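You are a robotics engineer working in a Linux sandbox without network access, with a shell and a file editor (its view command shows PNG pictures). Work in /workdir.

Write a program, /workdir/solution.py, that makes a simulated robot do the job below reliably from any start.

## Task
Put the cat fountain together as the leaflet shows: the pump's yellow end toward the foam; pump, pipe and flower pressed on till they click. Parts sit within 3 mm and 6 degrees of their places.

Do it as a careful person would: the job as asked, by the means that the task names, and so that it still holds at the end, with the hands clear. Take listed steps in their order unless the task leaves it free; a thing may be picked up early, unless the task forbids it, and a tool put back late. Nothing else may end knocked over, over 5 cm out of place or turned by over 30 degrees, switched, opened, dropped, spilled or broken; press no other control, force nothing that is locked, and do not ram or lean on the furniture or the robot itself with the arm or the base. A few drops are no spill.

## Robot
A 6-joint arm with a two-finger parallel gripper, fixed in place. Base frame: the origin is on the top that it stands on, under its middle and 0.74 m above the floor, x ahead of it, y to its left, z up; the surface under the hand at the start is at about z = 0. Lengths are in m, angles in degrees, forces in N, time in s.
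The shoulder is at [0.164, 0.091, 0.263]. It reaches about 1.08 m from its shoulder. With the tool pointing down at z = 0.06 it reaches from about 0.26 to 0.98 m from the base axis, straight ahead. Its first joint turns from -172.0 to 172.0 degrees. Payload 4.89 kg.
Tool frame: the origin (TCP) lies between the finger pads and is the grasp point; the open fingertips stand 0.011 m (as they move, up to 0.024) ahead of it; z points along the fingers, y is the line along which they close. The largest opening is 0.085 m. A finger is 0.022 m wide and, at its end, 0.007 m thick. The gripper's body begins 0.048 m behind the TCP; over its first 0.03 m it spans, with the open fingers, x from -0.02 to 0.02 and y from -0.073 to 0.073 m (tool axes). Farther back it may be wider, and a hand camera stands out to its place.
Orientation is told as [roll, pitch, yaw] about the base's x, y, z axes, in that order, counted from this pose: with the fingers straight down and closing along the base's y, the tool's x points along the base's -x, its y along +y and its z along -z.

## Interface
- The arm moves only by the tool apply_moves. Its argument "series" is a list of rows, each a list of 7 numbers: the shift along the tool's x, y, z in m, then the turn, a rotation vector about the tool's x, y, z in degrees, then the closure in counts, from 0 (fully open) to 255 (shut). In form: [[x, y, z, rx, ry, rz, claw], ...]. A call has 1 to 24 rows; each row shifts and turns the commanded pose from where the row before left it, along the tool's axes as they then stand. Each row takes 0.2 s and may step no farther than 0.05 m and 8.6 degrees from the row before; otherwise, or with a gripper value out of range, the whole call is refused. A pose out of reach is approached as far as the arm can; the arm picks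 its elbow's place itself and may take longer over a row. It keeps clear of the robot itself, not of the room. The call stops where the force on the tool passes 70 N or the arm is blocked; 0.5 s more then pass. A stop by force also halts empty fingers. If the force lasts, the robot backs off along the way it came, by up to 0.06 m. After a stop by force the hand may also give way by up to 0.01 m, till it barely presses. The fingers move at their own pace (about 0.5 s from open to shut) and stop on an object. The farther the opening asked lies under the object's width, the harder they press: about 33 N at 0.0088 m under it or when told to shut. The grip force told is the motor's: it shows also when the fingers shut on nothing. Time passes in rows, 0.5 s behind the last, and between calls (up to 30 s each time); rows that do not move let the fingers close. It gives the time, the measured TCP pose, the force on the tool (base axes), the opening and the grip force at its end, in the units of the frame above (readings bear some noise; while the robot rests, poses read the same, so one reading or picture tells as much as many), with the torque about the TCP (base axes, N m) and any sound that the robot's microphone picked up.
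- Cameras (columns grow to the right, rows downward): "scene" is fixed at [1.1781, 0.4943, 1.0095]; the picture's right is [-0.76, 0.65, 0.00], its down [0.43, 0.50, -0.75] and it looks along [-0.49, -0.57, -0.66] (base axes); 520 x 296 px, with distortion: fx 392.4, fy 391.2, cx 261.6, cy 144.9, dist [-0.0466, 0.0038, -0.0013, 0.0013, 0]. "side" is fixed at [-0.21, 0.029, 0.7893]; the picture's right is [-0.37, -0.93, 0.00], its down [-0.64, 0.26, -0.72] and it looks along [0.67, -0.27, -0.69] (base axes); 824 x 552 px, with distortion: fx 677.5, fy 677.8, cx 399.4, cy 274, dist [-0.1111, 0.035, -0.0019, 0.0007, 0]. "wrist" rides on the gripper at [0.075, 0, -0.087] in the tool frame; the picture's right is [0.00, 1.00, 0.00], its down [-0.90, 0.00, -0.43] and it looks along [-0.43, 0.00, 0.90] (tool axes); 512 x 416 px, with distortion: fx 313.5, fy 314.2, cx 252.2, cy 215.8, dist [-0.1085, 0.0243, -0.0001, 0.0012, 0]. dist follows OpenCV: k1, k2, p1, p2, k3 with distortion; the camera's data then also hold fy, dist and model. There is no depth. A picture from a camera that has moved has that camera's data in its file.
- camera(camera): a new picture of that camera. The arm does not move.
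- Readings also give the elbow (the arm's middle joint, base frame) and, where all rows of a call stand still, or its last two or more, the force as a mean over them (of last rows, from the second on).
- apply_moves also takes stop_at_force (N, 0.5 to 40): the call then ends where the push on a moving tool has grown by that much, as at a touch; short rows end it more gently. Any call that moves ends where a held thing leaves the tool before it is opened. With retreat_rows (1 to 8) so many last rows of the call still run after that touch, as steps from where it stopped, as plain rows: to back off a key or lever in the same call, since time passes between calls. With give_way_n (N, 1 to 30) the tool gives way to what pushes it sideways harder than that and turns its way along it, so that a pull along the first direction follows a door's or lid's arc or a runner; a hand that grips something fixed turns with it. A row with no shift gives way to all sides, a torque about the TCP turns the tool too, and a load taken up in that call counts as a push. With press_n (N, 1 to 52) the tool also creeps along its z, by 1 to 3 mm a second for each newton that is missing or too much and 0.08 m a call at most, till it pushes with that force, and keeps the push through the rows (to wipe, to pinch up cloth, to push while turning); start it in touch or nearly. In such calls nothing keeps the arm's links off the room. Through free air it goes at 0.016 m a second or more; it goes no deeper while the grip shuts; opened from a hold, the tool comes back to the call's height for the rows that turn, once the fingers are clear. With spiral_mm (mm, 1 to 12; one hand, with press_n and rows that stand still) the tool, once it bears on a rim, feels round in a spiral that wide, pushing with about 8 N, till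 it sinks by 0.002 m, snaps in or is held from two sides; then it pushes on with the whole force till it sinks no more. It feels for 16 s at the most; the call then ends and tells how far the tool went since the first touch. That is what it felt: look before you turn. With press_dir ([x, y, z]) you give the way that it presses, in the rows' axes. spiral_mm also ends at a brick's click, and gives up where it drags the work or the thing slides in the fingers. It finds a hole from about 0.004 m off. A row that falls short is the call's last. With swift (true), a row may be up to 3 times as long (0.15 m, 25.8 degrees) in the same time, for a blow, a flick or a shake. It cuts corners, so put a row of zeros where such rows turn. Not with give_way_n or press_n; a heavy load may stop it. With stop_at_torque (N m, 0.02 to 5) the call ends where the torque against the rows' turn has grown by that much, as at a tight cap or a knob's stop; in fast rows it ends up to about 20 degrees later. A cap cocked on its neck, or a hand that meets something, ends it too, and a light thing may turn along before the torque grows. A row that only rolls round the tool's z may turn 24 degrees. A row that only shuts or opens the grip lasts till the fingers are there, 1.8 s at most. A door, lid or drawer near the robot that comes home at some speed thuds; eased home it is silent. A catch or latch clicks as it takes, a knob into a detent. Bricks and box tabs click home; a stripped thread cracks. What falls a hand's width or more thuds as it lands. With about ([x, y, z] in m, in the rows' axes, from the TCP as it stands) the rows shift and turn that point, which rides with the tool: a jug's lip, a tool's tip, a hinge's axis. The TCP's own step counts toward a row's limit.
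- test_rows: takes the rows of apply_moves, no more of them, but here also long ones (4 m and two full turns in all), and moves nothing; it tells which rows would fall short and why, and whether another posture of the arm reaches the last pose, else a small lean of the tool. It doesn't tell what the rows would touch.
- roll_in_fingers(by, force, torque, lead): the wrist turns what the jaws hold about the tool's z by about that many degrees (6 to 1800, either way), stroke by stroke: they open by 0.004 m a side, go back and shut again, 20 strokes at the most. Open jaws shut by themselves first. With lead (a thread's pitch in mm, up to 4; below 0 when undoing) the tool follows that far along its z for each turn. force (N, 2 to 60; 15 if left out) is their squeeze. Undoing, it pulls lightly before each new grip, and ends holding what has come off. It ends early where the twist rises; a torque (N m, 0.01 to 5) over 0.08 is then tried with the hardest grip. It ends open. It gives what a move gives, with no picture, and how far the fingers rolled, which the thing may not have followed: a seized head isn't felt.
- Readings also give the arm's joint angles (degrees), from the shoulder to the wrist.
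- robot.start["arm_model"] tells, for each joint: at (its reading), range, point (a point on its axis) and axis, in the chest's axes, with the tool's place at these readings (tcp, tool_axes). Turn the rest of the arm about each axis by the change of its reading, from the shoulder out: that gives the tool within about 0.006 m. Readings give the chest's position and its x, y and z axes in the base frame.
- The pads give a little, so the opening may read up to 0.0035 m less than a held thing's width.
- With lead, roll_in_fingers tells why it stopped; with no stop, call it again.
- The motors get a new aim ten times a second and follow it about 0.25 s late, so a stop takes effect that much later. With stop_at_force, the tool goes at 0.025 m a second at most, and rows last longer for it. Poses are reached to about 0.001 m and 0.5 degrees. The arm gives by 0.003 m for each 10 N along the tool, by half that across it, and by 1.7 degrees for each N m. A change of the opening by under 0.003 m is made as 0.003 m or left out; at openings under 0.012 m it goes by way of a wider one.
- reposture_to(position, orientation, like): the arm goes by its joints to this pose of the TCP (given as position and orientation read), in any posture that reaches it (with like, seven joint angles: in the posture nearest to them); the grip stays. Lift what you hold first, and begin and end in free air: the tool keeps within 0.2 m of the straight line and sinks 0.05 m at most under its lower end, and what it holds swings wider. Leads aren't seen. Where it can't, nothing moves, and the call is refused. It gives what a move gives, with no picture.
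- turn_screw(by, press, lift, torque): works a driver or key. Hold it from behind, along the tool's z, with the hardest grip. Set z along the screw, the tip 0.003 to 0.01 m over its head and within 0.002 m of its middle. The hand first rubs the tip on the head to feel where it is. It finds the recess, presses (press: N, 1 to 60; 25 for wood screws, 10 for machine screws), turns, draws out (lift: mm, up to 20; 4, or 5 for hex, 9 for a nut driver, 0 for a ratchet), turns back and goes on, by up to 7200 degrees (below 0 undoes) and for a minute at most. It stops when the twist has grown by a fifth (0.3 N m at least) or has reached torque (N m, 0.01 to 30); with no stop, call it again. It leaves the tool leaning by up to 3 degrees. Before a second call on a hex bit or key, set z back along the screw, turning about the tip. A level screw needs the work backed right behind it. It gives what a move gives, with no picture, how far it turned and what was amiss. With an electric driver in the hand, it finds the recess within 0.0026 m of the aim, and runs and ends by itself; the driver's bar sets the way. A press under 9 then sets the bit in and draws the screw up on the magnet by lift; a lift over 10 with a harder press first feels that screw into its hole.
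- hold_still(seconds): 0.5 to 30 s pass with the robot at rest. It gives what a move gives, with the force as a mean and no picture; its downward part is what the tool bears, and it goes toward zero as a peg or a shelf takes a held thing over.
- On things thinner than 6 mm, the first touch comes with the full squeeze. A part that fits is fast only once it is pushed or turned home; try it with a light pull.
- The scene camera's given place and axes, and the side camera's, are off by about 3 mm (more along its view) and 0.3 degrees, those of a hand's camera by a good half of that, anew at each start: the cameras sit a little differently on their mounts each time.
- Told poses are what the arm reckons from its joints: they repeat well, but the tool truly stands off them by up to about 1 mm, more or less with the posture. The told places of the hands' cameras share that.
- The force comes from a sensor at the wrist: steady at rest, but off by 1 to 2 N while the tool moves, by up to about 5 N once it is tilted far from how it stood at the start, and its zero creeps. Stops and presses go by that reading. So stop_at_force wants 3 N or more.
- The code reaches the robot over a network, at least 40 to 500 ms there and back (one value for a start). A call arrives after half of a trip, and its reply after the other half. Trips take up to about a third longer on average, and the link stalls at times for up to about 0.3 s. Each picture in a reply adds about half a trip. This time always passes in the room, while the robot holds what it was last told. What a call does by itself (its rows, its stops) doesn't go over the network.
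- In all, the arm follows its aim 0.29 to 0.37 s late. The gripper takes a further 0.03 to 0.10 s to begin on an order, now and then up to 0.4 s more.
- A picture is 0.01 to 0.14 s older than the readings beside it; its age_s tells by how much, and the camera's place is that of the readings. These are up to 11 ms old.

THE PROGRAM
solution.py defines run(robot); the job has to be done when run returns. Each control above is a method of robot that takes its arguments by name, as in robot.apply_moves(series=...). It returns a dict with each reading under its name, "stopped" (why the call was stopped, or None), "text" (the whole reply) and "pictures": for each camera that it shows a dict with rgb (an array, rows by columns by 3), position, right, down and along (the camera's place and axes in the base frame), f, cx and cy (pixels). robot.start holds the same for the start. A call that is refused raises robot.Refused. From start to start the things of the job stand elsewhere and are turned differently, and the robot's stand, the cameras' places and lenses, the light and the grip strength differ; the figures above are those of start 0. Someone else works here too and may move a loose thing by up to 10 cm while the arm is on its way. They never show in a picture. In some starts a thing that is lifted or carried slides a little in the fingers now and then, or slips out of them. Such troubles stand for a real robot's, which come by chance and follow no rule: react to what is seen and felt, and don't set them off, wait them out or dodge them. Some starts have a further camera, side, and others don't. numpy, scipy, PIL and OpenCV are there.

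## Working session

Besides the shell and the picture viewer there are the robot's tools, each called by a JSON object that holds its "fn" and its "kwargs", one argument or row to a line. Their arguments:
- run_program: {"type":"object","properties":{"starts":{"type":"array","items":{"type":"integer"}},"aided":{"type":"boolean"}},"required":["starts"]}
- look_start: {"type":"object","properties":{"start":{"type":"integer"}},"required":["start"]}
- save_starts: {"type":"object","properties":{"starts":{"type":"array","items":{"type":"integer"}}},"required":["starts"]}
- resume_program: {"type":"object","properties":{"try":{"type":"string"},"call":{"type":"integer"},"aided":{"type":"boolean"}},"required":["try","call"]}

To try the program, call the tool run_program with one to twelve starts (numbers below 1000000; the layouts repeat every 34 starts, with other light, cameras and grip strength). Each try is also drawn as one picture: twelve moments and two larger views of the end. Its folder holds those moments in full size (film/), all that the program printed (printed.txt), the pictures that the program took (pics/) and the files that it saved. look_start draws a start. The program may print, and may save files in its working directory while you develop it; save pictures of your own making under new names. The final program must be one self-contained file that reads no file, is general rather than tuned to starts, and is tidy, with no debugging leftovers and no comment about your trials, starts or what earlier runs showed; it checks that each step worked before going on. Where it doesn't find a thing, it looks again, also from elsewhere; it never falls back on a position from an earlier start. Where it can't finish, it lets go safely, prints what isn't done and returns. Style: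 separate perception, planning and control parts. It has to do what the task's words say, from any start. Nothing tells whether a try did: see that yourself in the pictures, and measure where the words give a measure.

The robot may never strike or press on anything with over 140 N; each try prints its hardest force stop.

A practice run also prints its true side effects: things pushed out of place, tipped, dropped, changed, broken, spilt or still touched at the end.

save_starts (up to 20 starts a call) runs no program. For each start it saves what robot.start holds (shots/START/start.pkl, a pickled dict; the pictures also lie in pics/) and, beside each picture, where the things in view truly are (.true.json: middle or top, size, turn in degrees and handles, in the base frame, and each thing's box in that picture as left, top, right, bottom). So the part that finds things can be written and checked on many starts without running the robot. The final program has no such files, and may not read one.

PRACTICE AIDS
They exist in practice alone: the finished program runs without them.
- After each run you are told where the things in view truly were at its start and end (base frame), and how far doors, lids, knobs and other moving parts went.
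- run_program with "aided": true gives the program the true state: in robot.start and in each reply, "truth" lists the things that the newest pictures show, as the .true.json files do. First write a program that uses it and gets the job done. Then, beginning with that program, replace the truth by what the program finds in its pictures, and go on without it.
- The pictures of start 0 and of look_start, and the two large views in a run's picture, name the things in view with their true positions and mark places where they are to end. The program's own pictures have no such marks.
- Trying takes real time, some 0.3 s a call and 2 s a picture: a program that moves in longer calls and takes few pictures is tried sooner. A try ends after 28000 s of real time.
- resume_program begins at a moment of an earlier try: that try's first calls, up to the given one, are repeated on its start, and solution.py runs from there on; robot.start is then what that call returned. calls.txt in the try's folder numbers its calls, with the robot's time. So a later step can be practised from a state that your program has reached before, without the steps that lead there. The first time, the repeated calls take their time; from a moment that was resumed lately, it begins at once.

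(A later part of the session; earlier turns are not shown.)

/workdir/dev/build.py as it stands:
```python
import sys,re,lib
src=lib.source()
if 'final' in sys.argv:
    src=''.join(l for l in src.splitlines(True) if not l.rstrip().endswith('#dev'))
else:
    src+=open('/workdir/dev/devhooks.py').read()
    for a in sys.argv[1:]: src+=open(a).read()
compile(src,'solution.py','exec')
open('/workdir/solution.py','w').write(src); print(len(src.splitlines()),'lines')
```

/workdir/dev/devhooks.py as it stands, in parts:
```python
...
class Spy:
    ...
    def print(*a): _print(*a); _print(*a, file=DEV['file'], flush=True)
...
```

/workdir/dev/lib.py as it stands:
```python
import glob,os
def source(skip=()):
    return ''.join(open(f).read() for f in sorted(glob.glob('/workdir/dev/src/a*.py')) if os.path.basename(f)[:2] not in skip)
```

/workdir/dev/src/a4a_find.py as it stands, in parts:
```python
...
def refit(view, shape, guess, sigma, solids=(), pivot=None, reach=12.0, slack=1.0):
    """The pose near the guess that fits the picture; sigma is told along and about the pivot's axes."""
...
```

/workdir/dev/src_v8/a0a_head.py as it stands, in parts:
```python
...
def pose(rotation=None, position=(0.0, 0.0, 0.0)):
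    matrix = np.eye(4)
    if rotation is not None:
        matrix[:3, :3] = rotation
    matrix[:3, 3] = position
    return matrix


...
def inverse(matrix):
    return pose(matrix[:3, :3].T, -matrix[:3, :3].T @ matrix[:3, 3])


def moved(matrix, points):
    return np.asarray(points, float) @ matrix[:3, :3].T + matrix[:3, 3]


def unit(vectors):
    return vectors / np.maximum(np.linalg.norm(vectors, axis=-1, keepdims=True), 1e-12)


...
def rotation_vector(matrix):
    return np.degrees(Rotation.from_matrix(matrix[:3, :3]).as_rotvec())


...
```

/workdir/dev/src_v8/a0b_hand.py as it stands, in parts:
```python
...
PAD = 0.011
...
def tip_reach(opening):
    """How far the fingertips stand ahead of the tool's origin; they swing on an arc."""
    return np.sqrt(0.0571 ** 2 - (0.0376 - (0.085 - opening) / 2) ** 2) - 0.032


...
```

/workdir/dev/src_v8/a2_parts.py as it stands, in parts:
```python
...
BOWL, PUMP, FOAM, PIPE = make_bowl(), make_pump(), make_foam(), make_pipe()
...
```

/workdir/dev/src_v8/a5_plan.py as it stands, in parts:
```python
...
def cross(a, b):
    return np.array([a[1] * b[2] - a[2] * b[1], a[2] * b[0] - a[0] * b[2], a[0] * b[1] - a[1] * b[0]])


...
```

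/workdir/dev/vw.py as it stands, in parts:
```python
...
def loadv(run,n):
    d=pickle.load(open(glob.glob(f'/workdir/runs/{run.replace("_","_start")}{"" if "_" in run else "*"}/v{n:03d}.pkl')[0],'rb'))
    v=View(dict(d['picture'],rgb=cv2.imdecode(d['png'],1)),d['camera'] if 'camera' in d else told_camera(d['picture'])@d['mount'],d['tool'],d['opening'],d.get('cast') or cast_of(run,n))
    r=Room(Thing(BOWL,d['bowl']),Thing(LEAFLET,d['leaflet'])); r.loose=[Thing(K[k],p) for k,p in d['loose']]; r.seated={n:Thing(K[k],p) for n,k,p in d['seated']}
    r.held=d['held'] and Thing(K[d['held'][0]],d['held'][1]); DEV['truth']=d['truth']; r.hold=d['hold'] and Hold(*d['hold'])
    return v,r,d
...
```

View /workdir/dev/a.png

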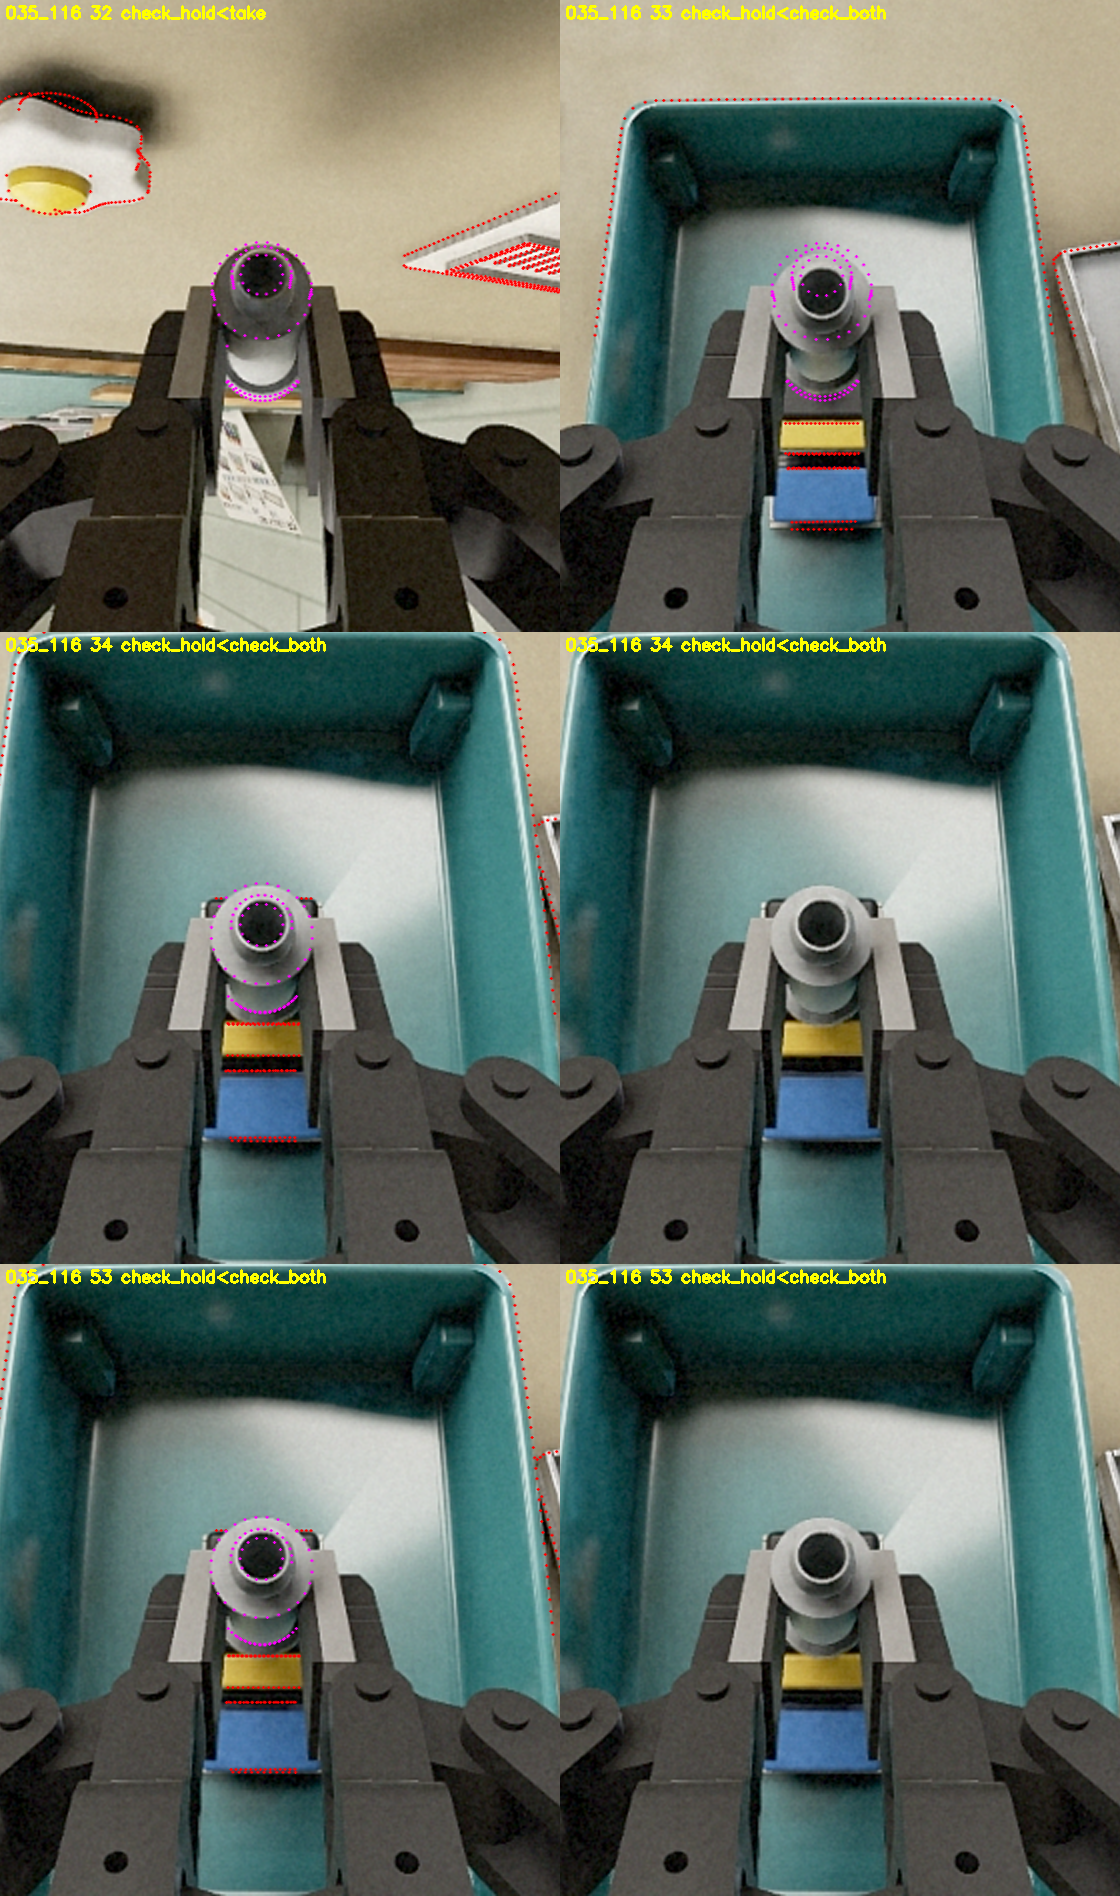

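```bash
cd /workdir/dev; cat vw.py | head -40; cat src/a3_fit*
```

```text
import lib,sys,glob,pickle; exec(lib.source()); exec(open('/workdir/dev/devhooks.py').read())
from vis import gam,grid,save
K={k.name:k for k in (BOWL,PUMP,FOAM,PIPE,HOLDER,FILTER,DISH,FLOWER,LEAFLET)}
CAST={}
def cast_of(run,n):
    if n<5: return None
    if run not in CAST: CAST[run]=colour_cast([loadv(run,i)[0].rgb for i in range(1,5)])
    return CAST[run]
def loadv(run,n):
    d=pickle.load(open(glob.glob(f'/workdir/runs/{run.replace("_","_start")}{"" if "_" in run else "*"}/v{n:03d}.pkl')[0],'rb'))
    v=View(dict(d['picture'],rgb=cv2.imdecode(d['png'],1)),d['camera'] if 'camera' in d else told_camera(d['picture'])@d['mount'],d['tool'],d['opening'],d.get('cast') or cast_of(run,n))
    r=Room(Thing(BOWL,d['bowl']),Thing(LEAFLET,d['leaflet'])); r.loose=[Thing(K[k],p) for k,p in d['loose']]; r.seated={n:Thing(K[k],p) for n,k,p in d['seated']}
    r.held=d['held'] and Thing(K[d['held'][0]],d['held'][1]); DEV['truth']=d['truth']; r.hold=d['hold'] and Hold(*d['hold'])
    return v,r,d
def overlay(v,r,things,f=1.5,box=None,g=0.7):
    im=cv2.resize(gam(v.rgb,g),None,fx=f,fy=f,interpolation=cv2.INTER_CUBIC)
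    for t in things:
        place=inverse(v.camera)@t.pose; i,p=t.kind.shape.visible(place,v.blockers(r.screens(t)))
        for u in v.pixels(moved(place,p)):
            if np.abs(u).max()<2000: cv2.circle(im,tuple(np.rint(((u+0.5)*f-0.5)*8).astype(int)),7,(255,0,0) if t is not r.held else (255,0,255),-1,cv2.LINE_AA,3)
    if box: im=im[int(box[1]*f):int(box[3]*f),int(box[0]*f):int(box[2]*f)]
    return np.ascontiguousarray(im)
if __name__=='__main__':
    ims=[]; f=float(sys.argv[2])
    for n in map(int,sys.argv[3:]):
        v,r,d=loadv(sys.argv[1],n); im=overlay(v,r,r.fountain()+r.loose+([r.held] if r.held else []),f)
        cv2.putText(im,f"{n} {d['label']}",(5,18),0,.6,(255,255,0),2); ims.append(im)
    save('a',grid(ims,max(1,int(1600/(512*f)))))
# ======================================================================================
# Perception: pictures and edge fitting
# ======================================================================================

def ramp(values, start, end):
    return np.clip((values - start) / (end - start), 0.0, 1.0)


def surroundings(channel):
    """The median over a wide patch round each pixel."""
    coarse = ndimage.median_filter(channel[4::8, 4::8], 13, mode="reflect")
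    return cv2.resize(coarse, channel.shape[::-1])


def hues(rgb):
    """The logarithms of red over green, of blue over green, and of green."""
    logs = np.log(cv2.GaussianBlur(rgb, (0, 0), 0.7) + 6)
    return logs[..., 0] - logs[..., 1], logs[..., 2] - logs[..., 1], logs[..., 1]


def colour_cast(pictures):
    """How much redder and bluer than usual the mostly beige room looks in some pictures, the teal bowl aside."""
    red, blue, light = np.hstack([np.reshape(hues(rgb), (3, -1)) for rgb in pictures])
    plain = (light >= min(3.8, np.median(light))) & (red > -0.25)
    return (np.median(red[plain]) - 0.06, np.median(blue[plain]) + 0.175) if plain.any() else (0.0, 0.0)


def colour_maps(rgb, cast):
    """How well each pixel fits each colour, judged against the beige of the table."""
    red, blue, light = hues(rgb)
    red, blue = red - cast[0], blue - cast[1]
    table = (red > 0) & (red < 0.22) & (blue > -0.42) & (blue < -0.11) & (light > 3.8)
    usual = [np.median(channel[table]) for channel in (red, blue, light)] if table.mean() > 0.05 else (0.09, -0.24, 5.0)
    red, blue, light = red - usual[0], blue - usual[1], light - usual[2]
    red_around, blue_around = surroundings(red), surroundings(blue)
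    neutral = ramp(red, -0.3, -0.2) * ramp(light, -1.5, -1.0)
    grey = ramp(blue - blue_around, 0.03, 0.08) * neutral
    glaring = ramp(blue, 0.08, 0.14) * ramp(light, 0.35, 0.05)  # black plastic that mirrors a lamp
    green = ramp(red, -0.03, -0.1) * ramp(blue, 0.2, 0.1) * ramp(red, -0.4, -0.3)
    yellow = ramp(blue, -0.06, -0.15) * ramp(blue - 0.5 * light, -0.12, -0.3) * ramp(red + 0.15 * blue, 0.2, 0.1)
    return [ramp(red, -0.14, -0.3) * ramp(blue, 0.5, 0.38),
            ramp(blue, 0.28, 0.42) * ramp(red, -0.1, -0.2),
            yellow * (1 - 0.7 * green),
            green,
            np.maximum(ramp(light, -0.2, -0.6), glaring) * ramp(red, -0.4, -0.25),
            ramp(blue, 0.03, 0.1) * neutral,
            grey,
            np.maximum(grey, ramp(light - surroundings(light), -0.2, -0.5)),
            ramp(np.hypot(red - red_around, np.maximum(blue - blue_around, 0.4 * (blue_around - blue))), 0.12, 0.06)
            * ramp(np.hypot(red_around, 0.5 * blue_around), 0.16, 0.11)]


def vivid(rgb):
    """The picture with its hues made stronger, so that grey stands out on beige."""
    logs = np.log(cv2.GaussianBlur(rgb, (0, 0), 0.7) + 20)
    return rgb + 200 * (logs - logs.mean(axis=2, keepdims=True))


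def told_camera(picture):
    axes = np.column_stack([picture["right"], picture["down"], picture["along"]])
    return pose(Rotation.from_matrix(axes).as_matrix(), picture["position"])


class View:
    """A picture and its camera's pose. The hand camera's also knows where the hand was."""

    def __init__(self, picture, camera, tool=None, opening=None, cast=None):
        self.camera, self.tool, self.opening, self.cast = camera, tool, opening, cast
        self.focal = np.array([picture["f"], picture.get("fy", picture["f"])])
        self.centre = np.array([picture["cx"], picture["cy"]])
        self.lens = np.array(picture.get("dist", np.zeros(5)), float)
        self.rgb = np.asarray(picture["rgb"], np.float32)
        self.size = np.array(self.rgb.shape[1::-1])
        self.vivid = vivid(self.rgb)
        smooth = cv2.GaussianBlur(self.vivid, (0, 0), 0.8)
        self.slopes = [cv2.Sobel(smooth, cv2.CV_32F, dx, 1 - dx, scale=0.125) for dx in (1, 0)]
        steepness = np.sqrt((self.slopes[0] ** 2 + self.slopes[1] ** 2).mean(axis=2))
        self.grain = max(0.4, float(np.percentile(steepness, 40)))
        self.explained, self.ignored = np.zeros((0, 3)), None

    @cached_property
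    def colours(self):
        return colour_maps(self.rgb, self.cast or colour_cast([self.rgb]))

    def blockers(self, solids=()):
        """These solids of the room, and the hand if the camera rides on it, in the camera's frame."""
        to_camera = inverse(self.camera)
        hand = [] if self.tool is None else [solid.at(self.tool) for solid in hand_solids(self.opening)]
        return [solid.at(to_camera) for solid in hand + list(solids)]

    def pixels(self, points):
        """Where points given in the camera's frame show."""
        flat = np.clip(points[..., :2] / np.maximum(points[..., 2:], 1e-6), -1.5, 1.5)
        x, y = flat[..., 0], flat[..., 1]
        k1, k2, p1, p2, k3 = self.lens
        r2 = x * x + y * y
        gain = 1 + r2 * (k1 + r2 * (k2 + r2 * k3))
        bent = np.stack([x * gain + 2 * p1 * x * y + p2 * (r2 + 2 * x * x),
                         y * gain + p1 * (r2 + 2 * y * y) + 2 * p2 * x * y], axis=-1)
        return self.centre + self.focal * bent

    def project(self, points):
        return self.pixels(moved(inverse(self.camera), points))

    def contains(self, pixels, margin=2):
        return ((pixels >= margin) & (pixels <= self.size - 1 - margin)).all(axis=-1) & self.heeds(pixels)

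    def heeds(self, pixels):
        if self.ignored is None:
            return np.ones(pixels.shape[:-1], bool)
        at = np.rint(np.clip(pixels, 0, self.size - 1)).astype(int)
        return ~self.ignored[at[..., 1], at[..., 0]]

    def without(self, points):
        """A copy that ignores what shows close to these points of the camera's frame."""
        view, away = copy.copy(self), np.ones(self.rgb.shape[:2], bool)
        at = np.rint(self.pixels(points)).astype(int)
        away[at[:, 1], at[:, 0]] = False
        view.explained, view.ignored = points, ndimage.distance_transform_edt(away) < 3
        return view


def lookup(image, pixels):
    return cv2.remap(image, pixels.astype(np.float32), None, cv2.INTER_LINEAR, borderMode=cv2.BORDER_REPLICATE)


# A shape in a view: place(x) is its pose in the camera's frame for the unknowns x,
# and the blockers are solids in that frame which may stand in the way.
Sight = namedtuple("Sight", "view shape place blockers")
Fit = namedtuple("Fit", "x score count")


class EdgeScan:
    """Edge strength across every visible sample, and how the unknowns would move it."""

    STEP = 0.5

    def __init__(self, sights, x, sigma, reach):
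        self.offsets = np.arange(-reach, reach + 0.01, self.STEP)
        scans = [self._scan(sight, x, sigma) for sight in sights]
        strength, heeded, self.slope, self.weight, self.points = (np.concatenate(column) for column in zip(*scans))
        before, middle, after = strength[:, :-2], strength[:, 1:-1], strength[:, 2:]
        self.strength = strength * heeded
        self.peaks = np.where((middle > before) & (middle >= after), self.strength[:, 1:-1], 0.0)
        bend = np.minimum(before - 2 * middle + after, -1e-9)
        self.peak_at = self.offsets[1:-1] + self.STEP * np.clip(0.5 * (before - after) / bend, -0.5, 0.5)

    def _scan(self, sight, x, sigma):
        view, place = sight.view, sight.place(x)
        index, points = sight.shape.visible(place, sight.blockers)
        pixels = view.pixels(moved(place, points))
        inside = view.contains(pixels)
        samples, points, pixels = sight.shape.samples[index[inside]], points[inside], pixels[inside]
        if not len(points):
            return *np.zeros((2, 0, len(self.offsets))), np.zeros((0, len(x))), np.zeros(0), points
        along = unit(view.pixels(moved(place, points + 1e-4 * samples[:, 3:6])) - pixels)
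        across = np.c_[-along[:, 1], along[:, 0]]
        slope = np.column_stack([
            ((view.pixels(moved(sight.place(x + 0.01 * step), points)) - pixels) * across).sum(axis=1) / 0.01
            for step in np.diag(sigma)])
        line = pixels[:, None] + self.offsets[None, :, None] * across[:, None]
        gx, gy = (sum(lookup(image, line + side * along[:, None]) for side in (-1.0, 0.0, 1.0)) / 3
                  for image in view.slopes)
        normal = gx * across[:, :1, None] + gy * across[:, 1:, None]
        tangent = gx * along[:, :1, None] + gy * along[:, 1:, None]
        steep = np.sqrt(np.maximum(0.0, (normal ** 2 - 2 * tangent ** 2).mean(axis=2)))
        steep[normal.sum(axis=2) * samples[:, 13:14] > 0] *= 0.25
        steep = np.maximum(0.0, steep - view.grain)
        strength = steep / (steep + 2.0 + 2 * view.grain)
        if samples[:, 15].any():
            teal = np.maximum(*(lookup(view.colours[TEAL], line + beyond * across[:, None]) for beyond in (2.5, 4.0)))
            strength *= 1 - 0.8 * teal * samples[:, 15:16]
        return strength, view.heeds(line), slope, samples[:, 14], moved(place, points)

    def guesses(self, start, keep=6):
        """The best of many trial steps (in units of sigma), spread over the prior."""
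        trials = start + np.random.default_rng(0).uniform(-2, 2, (2500, len(start)))
        some = np.linspace(0, len(self.weight) - 1, min(400, len(self.weight))).astype(int)
        width = self.offsets[-1] / 8 / self.STEP
        broad = ndimage.gaussian_filter1d(ndimage.maximum_filter1d(self.strength[some], int(width) + 1), width / 2)
        at = np.rint((trials @ self.slope[some].T - self.offsets[0]) / self.STEP).astype(int)
        within = (at >= 0) & (at < len(self.offsets))
        scores = (broad[np.arange(len(some)), np.clip(at, 0, len(self.offsets) - 1)] * within) @ self.weight[some]
        return trials[np.argsort(-scores)[:keep]]

    def _match(self, step, width):
        miss = self.peak_at - (self.slope @ step)[:, None]
        merit = self.peaks * np.exp(-0.5 * (miss / width) ** 2)
        rows, best = np.arange(len(merit)), merit.argmax(axis=1)
        return miss[rows, best], merit[rows, best] * self.weight

    def settle(self, step, prior, widths, slack):
        """Robust least squares from a first step; gives the step and its score."""
        for width in widths:
            miss, merit = self._match(step, width * slack)
            merit = 0.3 * merit / slack ** 2
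            stiffness = self.slope.T @ (self.slope * merit[:, None]) + np.eye(len(step))
            step = step + np.linalg.solve(stiffness, self.slope.T @ (merit * miss) + prior - step)
        return step, self._match(step, 0.8 * slack)[1].sum() / self.weight.sum()


def fit_edges(sights, sigma, reach=16.0, slack=1.0):
    """The unknowns x, expected within sigma of zero, that best lay the shapes on the pictures.

    Edges are sought up to reach pixels away, and may miss the shapes by about slack pixels.
    """
    sigma, x = np.asarray(sigma, float), np.zeros(len(sigma))
    for stage, span in enumerate((reach, 5.0 * slack, 3.0 * slack)):
        scan = EdgeScan(sights, x, sigma, span)
        if len(scan.weight) < 12:
            return Fit(0 * x, 0.0, 0)
        prior, steps, widths = -x / sigma, [0 * x], (1.5, 1.0, 0.8, 0.7, 0.7)
        if stage == 0 and reach > 5 * slack:
            steps, widths = steps + list(scan.guesses(prior)), (3.0, 2.5, 2.0) + widths
        results = [scan.settle(step, prior, widths, slack) for step in steps]
        step, score = max(results, key=lambda result: result[1] - 0.002 * ((result[0] - prior) ** 2).sum())
        x = x + step * sigma
    return Fit(x, score, len(scan.weight))
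```

```bash
cd /workdir/dev; ls /workdir | head -30; ls /workdir/runs 2>/dev/null | wc -l; cat brief.sh show.sh; grep -h "held .* slid\|far swing" $(ls -d /workdir/*/*/log.txt 2>/dev/null | tail -100) | cut -c1-140 | tail -60
```

```text
dev
pics
runs
shots
solution.py
start0
117
#!/bin/bash
for d in /workdir/runs/$1*; do echo "== $(basename $d)"; sed -e 's/np.float64//g' $d/log.txt | grep -E "${2:-^[^[]|CHECK|slid|snap|mount|landmarks|left the tool|thud|top }" | cut -c1-170; done
#!/bin/bash
# show.sh 009_37
sed -e "/> hardest press[^/]*\/ stops so far: [0-9]*$/d" -e "s/np.float64//g" -e "s/stopped in row [0-9]*: the force on the tool changed by as much as was asked;.*/TOUCH/" /workdir/runs/${1/_/_start}/log.txt | awk '/\] view /{v=$3; next} {if(v){printf "v%s ",v; v=""} print}'
[154] held pump slid-swung [-0.5   0.49 -0.17] [-0.01  2.19  0.11] [0.57 0.66 0.55 0.62 0.66]
[101] held pump slid-sag [-0.15  0.11  4.72] [-0.01  0.69  0.11] [0.41 0.41 0.41 0.7  0.72]
[147] far swing 0.15 0.02 [ 6.96  0.06 -2.27] [ -0.15 -81.34  -0.17]
[298] held foam slid-free [0.65 0.09 3.76] [-0.03  8.1  -0.8 ] [0.37 0.39 0.39 0.39 0.82]
[310] held foam slid-swung [-0.06  0.05 -0.14] [-0.02 -4.12  0.  ] [0.63 0.88 0.63 0.86 0.92]
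[84] held pump slid-sag [-0.25 -0.13  4.69] [-0.03  0.25 -0.11] [0.55 0.6  0.58 0.75 0.74]
[159] far swing 0.63 0.07 [-6.98 -0.51  7.56] [  0.26 -57.88   0.49]
[170] held pipe slid-sag [ 0.07 -0.12 -2.71] [ 0.06  0.35 -0.04] [0.46 0.52 0.46 0.59 0.59]
[306] held filter slid-swung [-0.11 -0.26  0.05] [-0.02 -3.72 -0.02] [0.53 0.71 0.53 0.6  0.73]
[337] far swing 0.1 0.04 [-1.11  0.1   0.94] [ 0.05 41.42 -0.04]
[82] held pump slid-sag [-0.37 -0.15  5.15] [ 0.02 -0.08 -0.04] [0.32 0.44 0.25 0.65 0.67]
[166] far swing 0.12 0.02 [-1.19 -0.34 -1.53] [ 0.02 91.19 -0.17]
[359] held holder slid-sag [ 0.06 -0.09  4.96] [-0.13  0.05  1.9 ] [0.28 0.4  0.36 0.8  0.8 ]
[128] held foam slid-sag [-0.09  0.02  2.27] [-0.01 -0.12  0.19] [0.57 0.46 0.51 0.73 0.74]
[432] far swing 0.25 0.2 [-4.52  0.05 -2.25] [ 0.01 37.27 -0.01]
[432] held flower slid-free [-8.25 -0.   -7.27] [-0.    4.18  0.04] [0.01 0.01 0.01 0.01 0.2 ]
[193] held holder slid-swung [ 0.64  0.42 -0.  ] [-0.01 -4.86  0.  ] [0.55 0.81 0.55 0.79 0.82]
[249] held filter slid-swung [-0.07  0.58  0.05] [-0.01  3.09 -0.07] [0.67 0.75 0.67 0.71 0.76]
[147] far swing 0.09 0.03 [0.77 0.11 0.55] [  0.01 -50.2    0.02]
[245] far swing 0.27 0.09 [-0.34 -0.02  0.13] [-0.01 90.01  0.  ]
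[245] held foam slid-sag [ 0.48 -0.01 11.99] [ 0.    0.32 -0.02] [0.01 0.01 0.01 0.09 0.15]
[378] held holder slid-sag [0.16 0.19 3.97] [-0.08  0.15 -0.91] [0.54 0.47 0.56 0.81 0.81]
[390] held holder slid-swung [ 0.57  0.07 -0.1 ] [-0.17 -4.2  -0.11] [0.65 0.84 0.66 0.83 0.84]
[398] held holder slid-swung [ 0.5   0.   -0.09] [-0.18 -4.26 -0.01] [0.66 0.84 0.67 0.83 0.85]
[474] held filter slid-swung [ 0.22  0.2  -0.1 ] [-0.02 -2.35  0.27] [0.73 0.8  0.73 0.78 0.8 ]
[133] held foam slid-sag [-0.09  0.24  4.61] [-0.02 -0.14  0.45] [0.56 0.57 0.54 0.64 0.53]
[223] far swing 0.22 0.07 [-2.57 -0.   -1.24] [-0.22 66.1   0.26]
[246] far swing 0.24 0.06 [-2.38 -0.   -1.16] [-0.04 65.81  0.04]
[361] held filter slid-swung [0.19 0.47 0.12] [-0.02 -3.32  0.13] [0.63 0.78 0.63 0.73 0.78]
[413] held dish slid-swung [ 0.04  0.36 -0.01] [ 0.11 -2.23  0.11] [0.71 0.75 0.71 0.74 0.79]
[422] held dish slid-swung [ 0.51  0.05 -0.23] [ 0.04 -1.8  -0.05] [0.74 0.79 0.74 0.77 0.8 ]
[431] held dish slid-swung [ 0.14  0.05 -0.02] [ 0.08 -2.45  0.13] [0.7  0.77 0.7  0.74 0.77]
[448] held dish slid-swung [ 0.16 -0.01 -0.02] [ 0.09 -2.18 -0.08] [0.7  0.78 0.7  0.76 0.78]
[198] held holder slid-sag [ 0.12 -0.72  4.76] [-0.36 -0.    4.71] [0.25 0.28 0.39 0.8  0.81]
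[213] held holder slid-swung [ 0.61 -0.2  -0.04] [-0.05 -5.06  0.24] [0.52 0.81 0.53 0.78 0.81]
[277] held filter slid-swung [ 0.79 -0.95  0.35] [ 0.03 -4.5  -0.13] [0.52 0.71 0.53 0.59 0.73]
[324] held dish slid-swung [-0.63 -0.08 -0.11] [ 0.12  2.18 -0.24] [0.68 0.76 0.68 0.73 0.77]
[332] held dish slid-swung [-0.31  0.01 -0.08] [ 0.04  2.1  -0.03] [0.68 0.75 0.68 0.73 0.76]
[293] held filter slid-swung [0.28 0.1  0.02] [-0.01 -2.14  0.14] [0.73 0.78 0.73 0.76 0.79]
[129] far swing 0.17 0.1 [3.51 0.14 1.97] [-0.07 91.36  0.07]
[552] held filter slid-swung [0.89 0.22 0.35] [-0.   -4.49  0.03] [0.54 0.75 0.54 0.62 0.76]
[584] far swing 0.12 0.11 [ 1.13  0.04 -1.88] [ 0.02 -7.15  0.25]
[584] held dish slid-swung [ 0.   -0.13  0.02] [ 0.02 -2.32  0.21] [0.07 0.11 0.06 0.08 0.12]
[255] far swing 0.17 0.07 [2.64 0.21 1.51] [  0.06 -21.03   0.6 ]
[283] held filter slid-swung [0.97 0.02 0.2 ] [ 0.   -2.88 -0.01] [0.63 0.76 0.63 0.72 0.77]
[315] held filter slid-swung [ 0.99 -0.02  0.56] [ 0.   -8.32 -0.01] [0.45 0.68 0.47 0.5  0.74]
[229] held pipe slid-swung [-0.36 -0.02  0.03] [ 0.02  6.74 -0.01] [0.18 0.5  0.18 0.34 0.52]
[451] held filter slid-swung [0.11 0.   0.05] [0.01 2.24 0.06] [0.67 0.71 0.67 0.69 0.71]
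[513] far swing 0.2 0.01 [-5.06  0.   -2.42] [-0.   37.57  0.01]
[2045] far swing 0.34 0.33 [ 1.66  0.27 -0.3 ] [ 0.06 -0.42 -0.1 ]
[2053] held flower slid-sag [-0.4  -0.09 -1.61] [ 0.02  0.01 -6.71] [0.35 0.36 0.52 0.56 0.56]
[117] held pump slid-sag [-0.35 -0.1   2.28] [0.01 0.93 0.17] [0.55 0.57 0.55 0.77 0.78]
[278] far swing 0.18 0.07 [-0.41  0.12  2.54] [-0.03 58.23  0.15]
[111] far swing 0.42 0.31 [1.17 0.42 0.99] [ -0.   -19.52   0.04]
[111] held foam slid-free [-0.85  0.49 -0.65] [ 0.01 -0.67  0.55] [0.02 0.03 0.04 0.04 0.31]
[168] held pipe slid-swung [-0.08 -0.19  0.06] [0.   4.49 0.26] [0.45 0.6  0.45 0.47 0.61]
[250] held holder slid-sag [-0.41 -0.24  4.06] [-0.09 -0.03 -0.46] [0.52 0.54 0.52 0.82 0.82]
[260] held holder slid-swung [ 0.61 -0.02  0.15] [-0.05 -5.22 -0.02] [0.6  0.85 0.6  0.8  0.85]
[323] held filter slid-swung [ 0.66 -0.27  0.22] [-0.01 -3.59  0.16] [0.56 0.76 0.56 0.69 0.75]
[386] held flower slid-sag [-0.08 -0.32 -1.54] [ 0.12 -0.17 -5.37] [0.43 0.42 0.66 0.71 0.7 ]
```

```bash
cd /workdir/dev; cat > t_116.py <<'E'
import sys; sys.argv=['x']
from vw import *
np.set_printoptions(precision=2,suppress=True)
v32,r32,d=loadv('035_116',32)
v33,r33,d=loadv('035_116',33)
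g0=inverse(r33.held.pose)@v33.tool if False else r33.hold.tool
print('hold33',r33.hold.tool[:3,3]*1e3)
for n in (33,34,40,53):
    view,room,d=loadv('035_116',n)
    expected=view.tool@inverse(g0)
    closing=view.tool[:3,1]; level=unit(cross(closing,-Z))
    pads=moved(view.tool,(0,0,tip_reach(room.hold.width)-PAD))
    pivot=pose(np.column_stack([level,closing,cross(level,closing)]),pads)
    screens=room.screens(room.held)
    print(n,'tool z in pivot', (pivot[:3,:3].T@view.tool[:3,2]))
    for sig in ((0.0007,0.0007,0.0004,0.3,4,0.6),(0.004,0.001,0.005,1.5,8,4),(0.004,0.0007,0.004,0.4,0.5,0.6),(0.004,0.0007,0.004,0.4,4,0.6)):
        w=expected
        for it in range(3):
            w,s=refit(view,PIPE.shape,w,sig,screens,pivot,30 if it==0 else 12,1.6 if it<2 else 1.0)
            c=inverse(pivot)@w@inverse(expected)@pivot
            print('  ',sig[:3],it,round(s,3),c[:3,3]*1e3,rotation_vector(c),'foot',pivot[:3,:3].T@(w[:3,3]-expected[:3,3])*1e3)
E
python3 t_116.py | cut -c1-170 | head -54; grep -n "def refit" -A14 src/a4a_find.py
```

```text
hold33 [-18.08   0.    58.61]
33 tool z in pivot [0.73 0.   0.68]
   (0.0007, 0.0007, 0.0004) 0 0.5 [-0.32 -0.03  0.04] [ 0.02  6.55 -0.01] foot [ 5.24 -0.05 -1.17]
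   (0.0007, 0.0007, 0.0004) 1 0.512 [-0.49  0.02  0.06] [ 0.03  6.85 -0.01] foot [ 5.32 -0.01 -1.22]
   (0.0007, 0.0007, 0.0004) 2 0.424 [-0.53  0.01  0.08] [ 0.05  6.81 -0.02] foot [ 5.25 -0.03 -1.19]
   (0.004, 0.001, 0.005) 0 0.472 [-1.37 -0.09 -0.74] [ 0.45  3.87 -0.43] foot [ 1.93 -0.55 -1.38]
   (0.004, 0.001, 0.005) 1 0.515 [-0.46 -0.05  0.52] [ 0.38  6.78 -0.33] foot [ 5.28 -0.43 -0.74]
   (0.004, 0.001, 0.005) 2 0.428 [-0.42 -0.04  0.57] [ 0.32  6.74 -0.27] foot [ 5.29 -0.37 -0.69]
   (0.004, 0.0007, 0.004) 0 0.295 [0.05 0.31 4.82] [-0.01  0.25  0.04] foot [0.27 0.33 4.78]
   (0.004, 0.0007, 0.004) 1 0.363 [1.29 0.22 8.11] [0.09 0.51 0.03] foot [1.72 0.15 8.04]
   (0.004, 0.0007, 0.004) 2 0.321 [ 1.99 -0.43 10.96] [ 0.1   0.71 -0.05] foot [ 2.59 -0.53 10.86]
   (0.004, 0.0007, 0.004) 0 0.514 [-0.28 -0.02  1.1 ] [ 0.02  6.62 -0.  ] foot [ 5.34 -0.03 -0.13]
   (0.004, 0.0007, 0.004) 1 0.517 [-0.28 -0.01  1.23] [ 0.03  6.78 -0.01] foot [ 5.46 -0.04 -0.03]
   (0.004, 0.0007, 0.004) 2 0.427 [-0.37 -0.02  0.8 ] [ 0.07  6.75 -0.02] foot [ 5.35 -0.08 -0.46]
34 tool z in pivot [0.65 0.   0.76]
   (0.0007, 0.0007, 0.0004) 0 0.551 [-1.18 -0.01  0.04] [-0.01  2.92 -0.01] foot [ 1.35  0.   -0.15]
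   (0.0007, 0.0007, 0.0004) 1 0.591 [-1.4   0.01  0.03] [-0.03  3.11 -0.02] foot [ 1.29  0.04 -0.17]
   (0.0007, 0.0007, 0.0004) 2 0.508 [-1.48  0.   -0.  ] [-0.08  3.21 -0.05] foot [ 1.3   0.06 -0.21]
   (0.004, 0.001, 0.005) 0 0.604 [-1.54  0.07 -0.86] [-0.11  3.21 -0.11] foot [ 1.24  0.16 -1.07]
   (0.004, 0.001, 0.005) 1 0.606 [-1.59  0.12 -1.28] [-0.1   3.27 -0.24] foot [ 1.24  0.19 -1.49]
   (0.004, 0.001, 0.005) 2 0.524 [-1.7   0.18 -1.78] [0.03 3.43 0.02] foot [ 1.27  0.15 -2.01]
   (0.004, 0.0007, 0.004) 0 0.412 [0.1  0.25 5.33] [0.03 0.36 0.03] foot [0.42 0.23 5.32]
   (0.004, 0.0007, 0.004) 1 0.499 [0.27 0.31 8.12] [0.07 0.59 0.05] foot [0.78 0.25 8.09]
   (0.004, 0.0007, 0.004) 2 0.427 [0.48 0.34 9.74] [0.16 0.74 0.08] foot [1.12 0.2  9.7 ]
   (0.004, 0.0007, 0.004) 0 0.598 [-1.51  0.03 -0.67] [-0.04  3.16 -0.01] foot [ 1.22  0.06 -0.88]
   (0.004, 0.0007, 0.004) 1 0.606 [-1.58  0.06 -1.17] [-0.05  3.26 -0.02] foot [ 1.25  0.11 -1.39]
   (0.004, 0.0007, 0.004) 2 0.52 [-1.66  0.13 -1.45] [-0.04  3.38 -0.01] foot [ 1.27  0.17 -1.68]
40 tool z in pivot [0.65 0.   0.76]
   (0.0007, 0.0007, 0.0004) 0 0.571 [-1.14 -0.04  0.03] [ 0.01  3.13 -0.01] foot [ 1.57 -0.05 -0.15]
   (0.0007, 0.0007, 0.0004) 1 0.61 [-1.35 -0.02  0.02] [ 0.01  3.28 -0.01] foot [ 1.49 -0.03 -0.17]
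   (0.0007, 0.0007, 0.0004) 2 0.517 [-1.42 -0.03 -0.  ] [-0.02  3.36 -0.03] foot [ 1.49 -0.02 -0.21]
   (0.004, 0.001, 0.005) 0 0.625 [-1.48  0.05 -0.93] [-0.04  3.38 -0.06] foot [ 1.45  0.07 -1.13]
   (0.004, 0.001, 0.005) 1 0.625 [-1.53  0.06 -1.32] [-0.06  3.45 -0.15] foot [ 1.46  0.11 -1.53]
   (0.004, 0.001, 0.005) 2 0.534 [-1.61  0.1  -1.54] [0.06 3.54 0.1 ] foot [ 1.46  0.06 -1.76]
   (0.004, 0.0007, 0.004) 0 0.386 [0.12 0.23 4.9 ] [0.04 0.3  0.03] foot [0.38 0.2  4.89]
   (0.004, 0.0007, 0.004) 1 0.489 [0.31 0.27 8.27] [0.08 0.58 0.05] foot [0.82 0.2  8.25]
   (0.004, 0.0007, 0.004) 2 0.426 [0.47 0.31 9.97] [0.19 0.79 0.09] foot [1.16 0.15 9.94]
   (0.004, 0.0007, 0.004) 0 0.615 [-1.45  0.01 -0.63] [-0.02  3.31 -0.01] foot [ 1.42  0.02 -0.83]
   (0.004, 0.0007, 0.004) 1 0.627 [-1.51  0.03 -1.11] [-0.03  3.42 -0.01] foot [ 1.46  0.06 -1.31]
   (0.004, 0.0007, 0.004) 2 0.531 [-1.57  0.06 -1.19] [-0.03  3.5  -0.01] foot [ 1.46  0.09 -1.41]
53 tool z in pivot [ 0.65 -0.    0.76]
   (0.0007, 0.0007, 0.0004) 0 0.547 [-1.13 -0.05  0.03] [ 0.02  3.14 -0.01] foot [ 1.6  -0.07 -0.15]
   (0.0007, 0.0007, 0.0004) 1 0.582 [-1.35 -0.04  0.03] [ 0.02  3.34 -0.01] foot [ 1.54 -0.06 -0.17]
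   (0.0007, 0.0007, 0.0004) 2 0.497 [-1.44 -0.05  0.  ] [ 0.01  3.44 -0.02] foot [ 1.54 -0.06 -0.21]
   (0.004, 0.001, 0.005) 0 0.596 [-1.47 -0.   -0.8 ] [ 0.11  3.45 -0.07] foot [ 1.52 -0.1  -1.01]
   (0.004, 0.001, 0.005) 1 0.601 [-1.51  0.03 -1.14] [ 0.1   3.49 -0.17] foot [ 1.51 -0.07 -1.35]
   (0.004, 0.001, 0.005) 2 0.509 [-1.58  0.07 -1.22] [ 0.1   3.57 -0.07] foot [ 1.51 -0.02 -1.44]
   (0.004, 0.0007, 0.004) 0 0.367 [0.1  0.23 5.18] [0.01 0.32 0.03] foot [0.38 0.22 5.17]
   (0.004, 0.0007, 0.004) 1 0.47 [0.37 0.24 8.49] [0.07 0.59 0.05] foot [0.88 0.19 8.46]
   (0.004, 0.0007, 0.004) 2 0.398 [ 0.59  0.28 10.56] [0.2  0.78 0.09] foot [ 1.27  0.1  10.53]
   (0.004, 0.0007, 0.004) 0 0.589 [-1.45 -0.01 -0.56] [ 0.    3.37 -0.  ] foot [ 1.47 -0.01 -0.76]
   (0.004, 0.0007, 0.004) 1 0.598 [-1.5  -0.01 -0.95] [-0.    3.47 -0.01] foot [ 1.5  -0.01 -1.17]
   (0.004, 0.0007, 0.004) 2 0.508 [-1.57  0.03 -1.07] [-0.    3.54 -0.01] foot [ 1.5   0.03 -1.29]
26:def refit(view, shape, guess, sigma, solids=(), pivot=None, reach=12.0, slack=1.0):
27-    """The pose near the guess that fits the picture; sigma is told along and about the pivot's axes."""
28-    pivot = pose(position=guess[:3, 3]) if pivot is None else pivot
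29-    before, after = inverse(view.camera) @ pivot, inverse(pivot) @ guess
30-    sight = Sight(view, shape, lambda x: before @ nudge(x) @ after, view.blockers(solids))
31-    fit = fit_edges([sight], sigma, reach, slack)
32-    return Found(pivot @ nudge(fit.x) @ after, fit.score)
33-
34-
35-def share_seen(view, shape, where, solids=()):
36-    """How much of a shape's outline at this pose is in the picture and not hidden."""
37-    place = inverse(view.camera) @ where
38-    points = shape.visible(place, view.blockers(solids))[1]
39-    return view.contains(view.pixels(moved(place, points))).sum() / max(1, len(shape.visible(place)[0]))
40-
```

```bash
cd /workdir/dev; python3 build.py
```

```text
2382 lines
```

{"fn": "run_program", "kwargs": {
  "starts": [119]
}}

```text
start 119: the program ran to its end; ended at 427 s after 250 calls; force stops 0; side effects: none; picture: runs/037_start119/film.png
truly, at the start (base frame, m): fountain bowl middle [0.516, -0.23, 0.035], turned -84.0 degrees; foam strainer middle [0.768, -0.536, 0.014], turned -58.0 degrees; filter holder middle [0.305, -0.207, 0.015], turned -168.0 degrees; carbon filter middle [0.593, -0.424, 0.008], turned 116.0 degrees; carbon filter middle [0.369, -0.44, 0.008], turned -60.0 degrees; drinking dish middle [0.849, -0.297, 0.017], turned -69.0 degrees; fountain pump middle [0.686, -0.201, 0.02], turned 84.0 degrees; riser pipe middle [0.115, -0.479, 0.011], turned 62.0 degrees; flower spout middle [0.228, -0.415, 0.014], turned -44.0 degrees
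truly, at the end (base frame, m): fountain bowl middle [0.516, -0.229, 0.035], turned -84.0 degrees; foam strainer middle [0.52, -0.269, 0.02], turned 96.0 degrees; filter holder middle [0.516, -0.23, 0.063], turned -84.0 degrees; carbon filter middle [0.521, -0.284, 0.06], turned 96.0 degrees; carbon filter middle [0.51, -0.175, 0.06], turned -83.0 degrees; drinking dish middle [0.516, -0.229, 0.081], turned -84.0 degrees; fountain pump middle [0.516, -0.229, 0.026], turned -84.0 degrees; riser pipe middle [0.516, -0.229, 0.076], turned -95.0 degrees; flower spout middle [0.516, -0.229, 0.118], turned -24.0 degrees; leaflet middle [0.478, -0.635, 0.133], turned -178.0 degrees
foam: the part has slipped on the way
then: the part has left the fingers
filter holder: the part has slipped on the way
then: the part has left the fingers
The fountain is put together.
```

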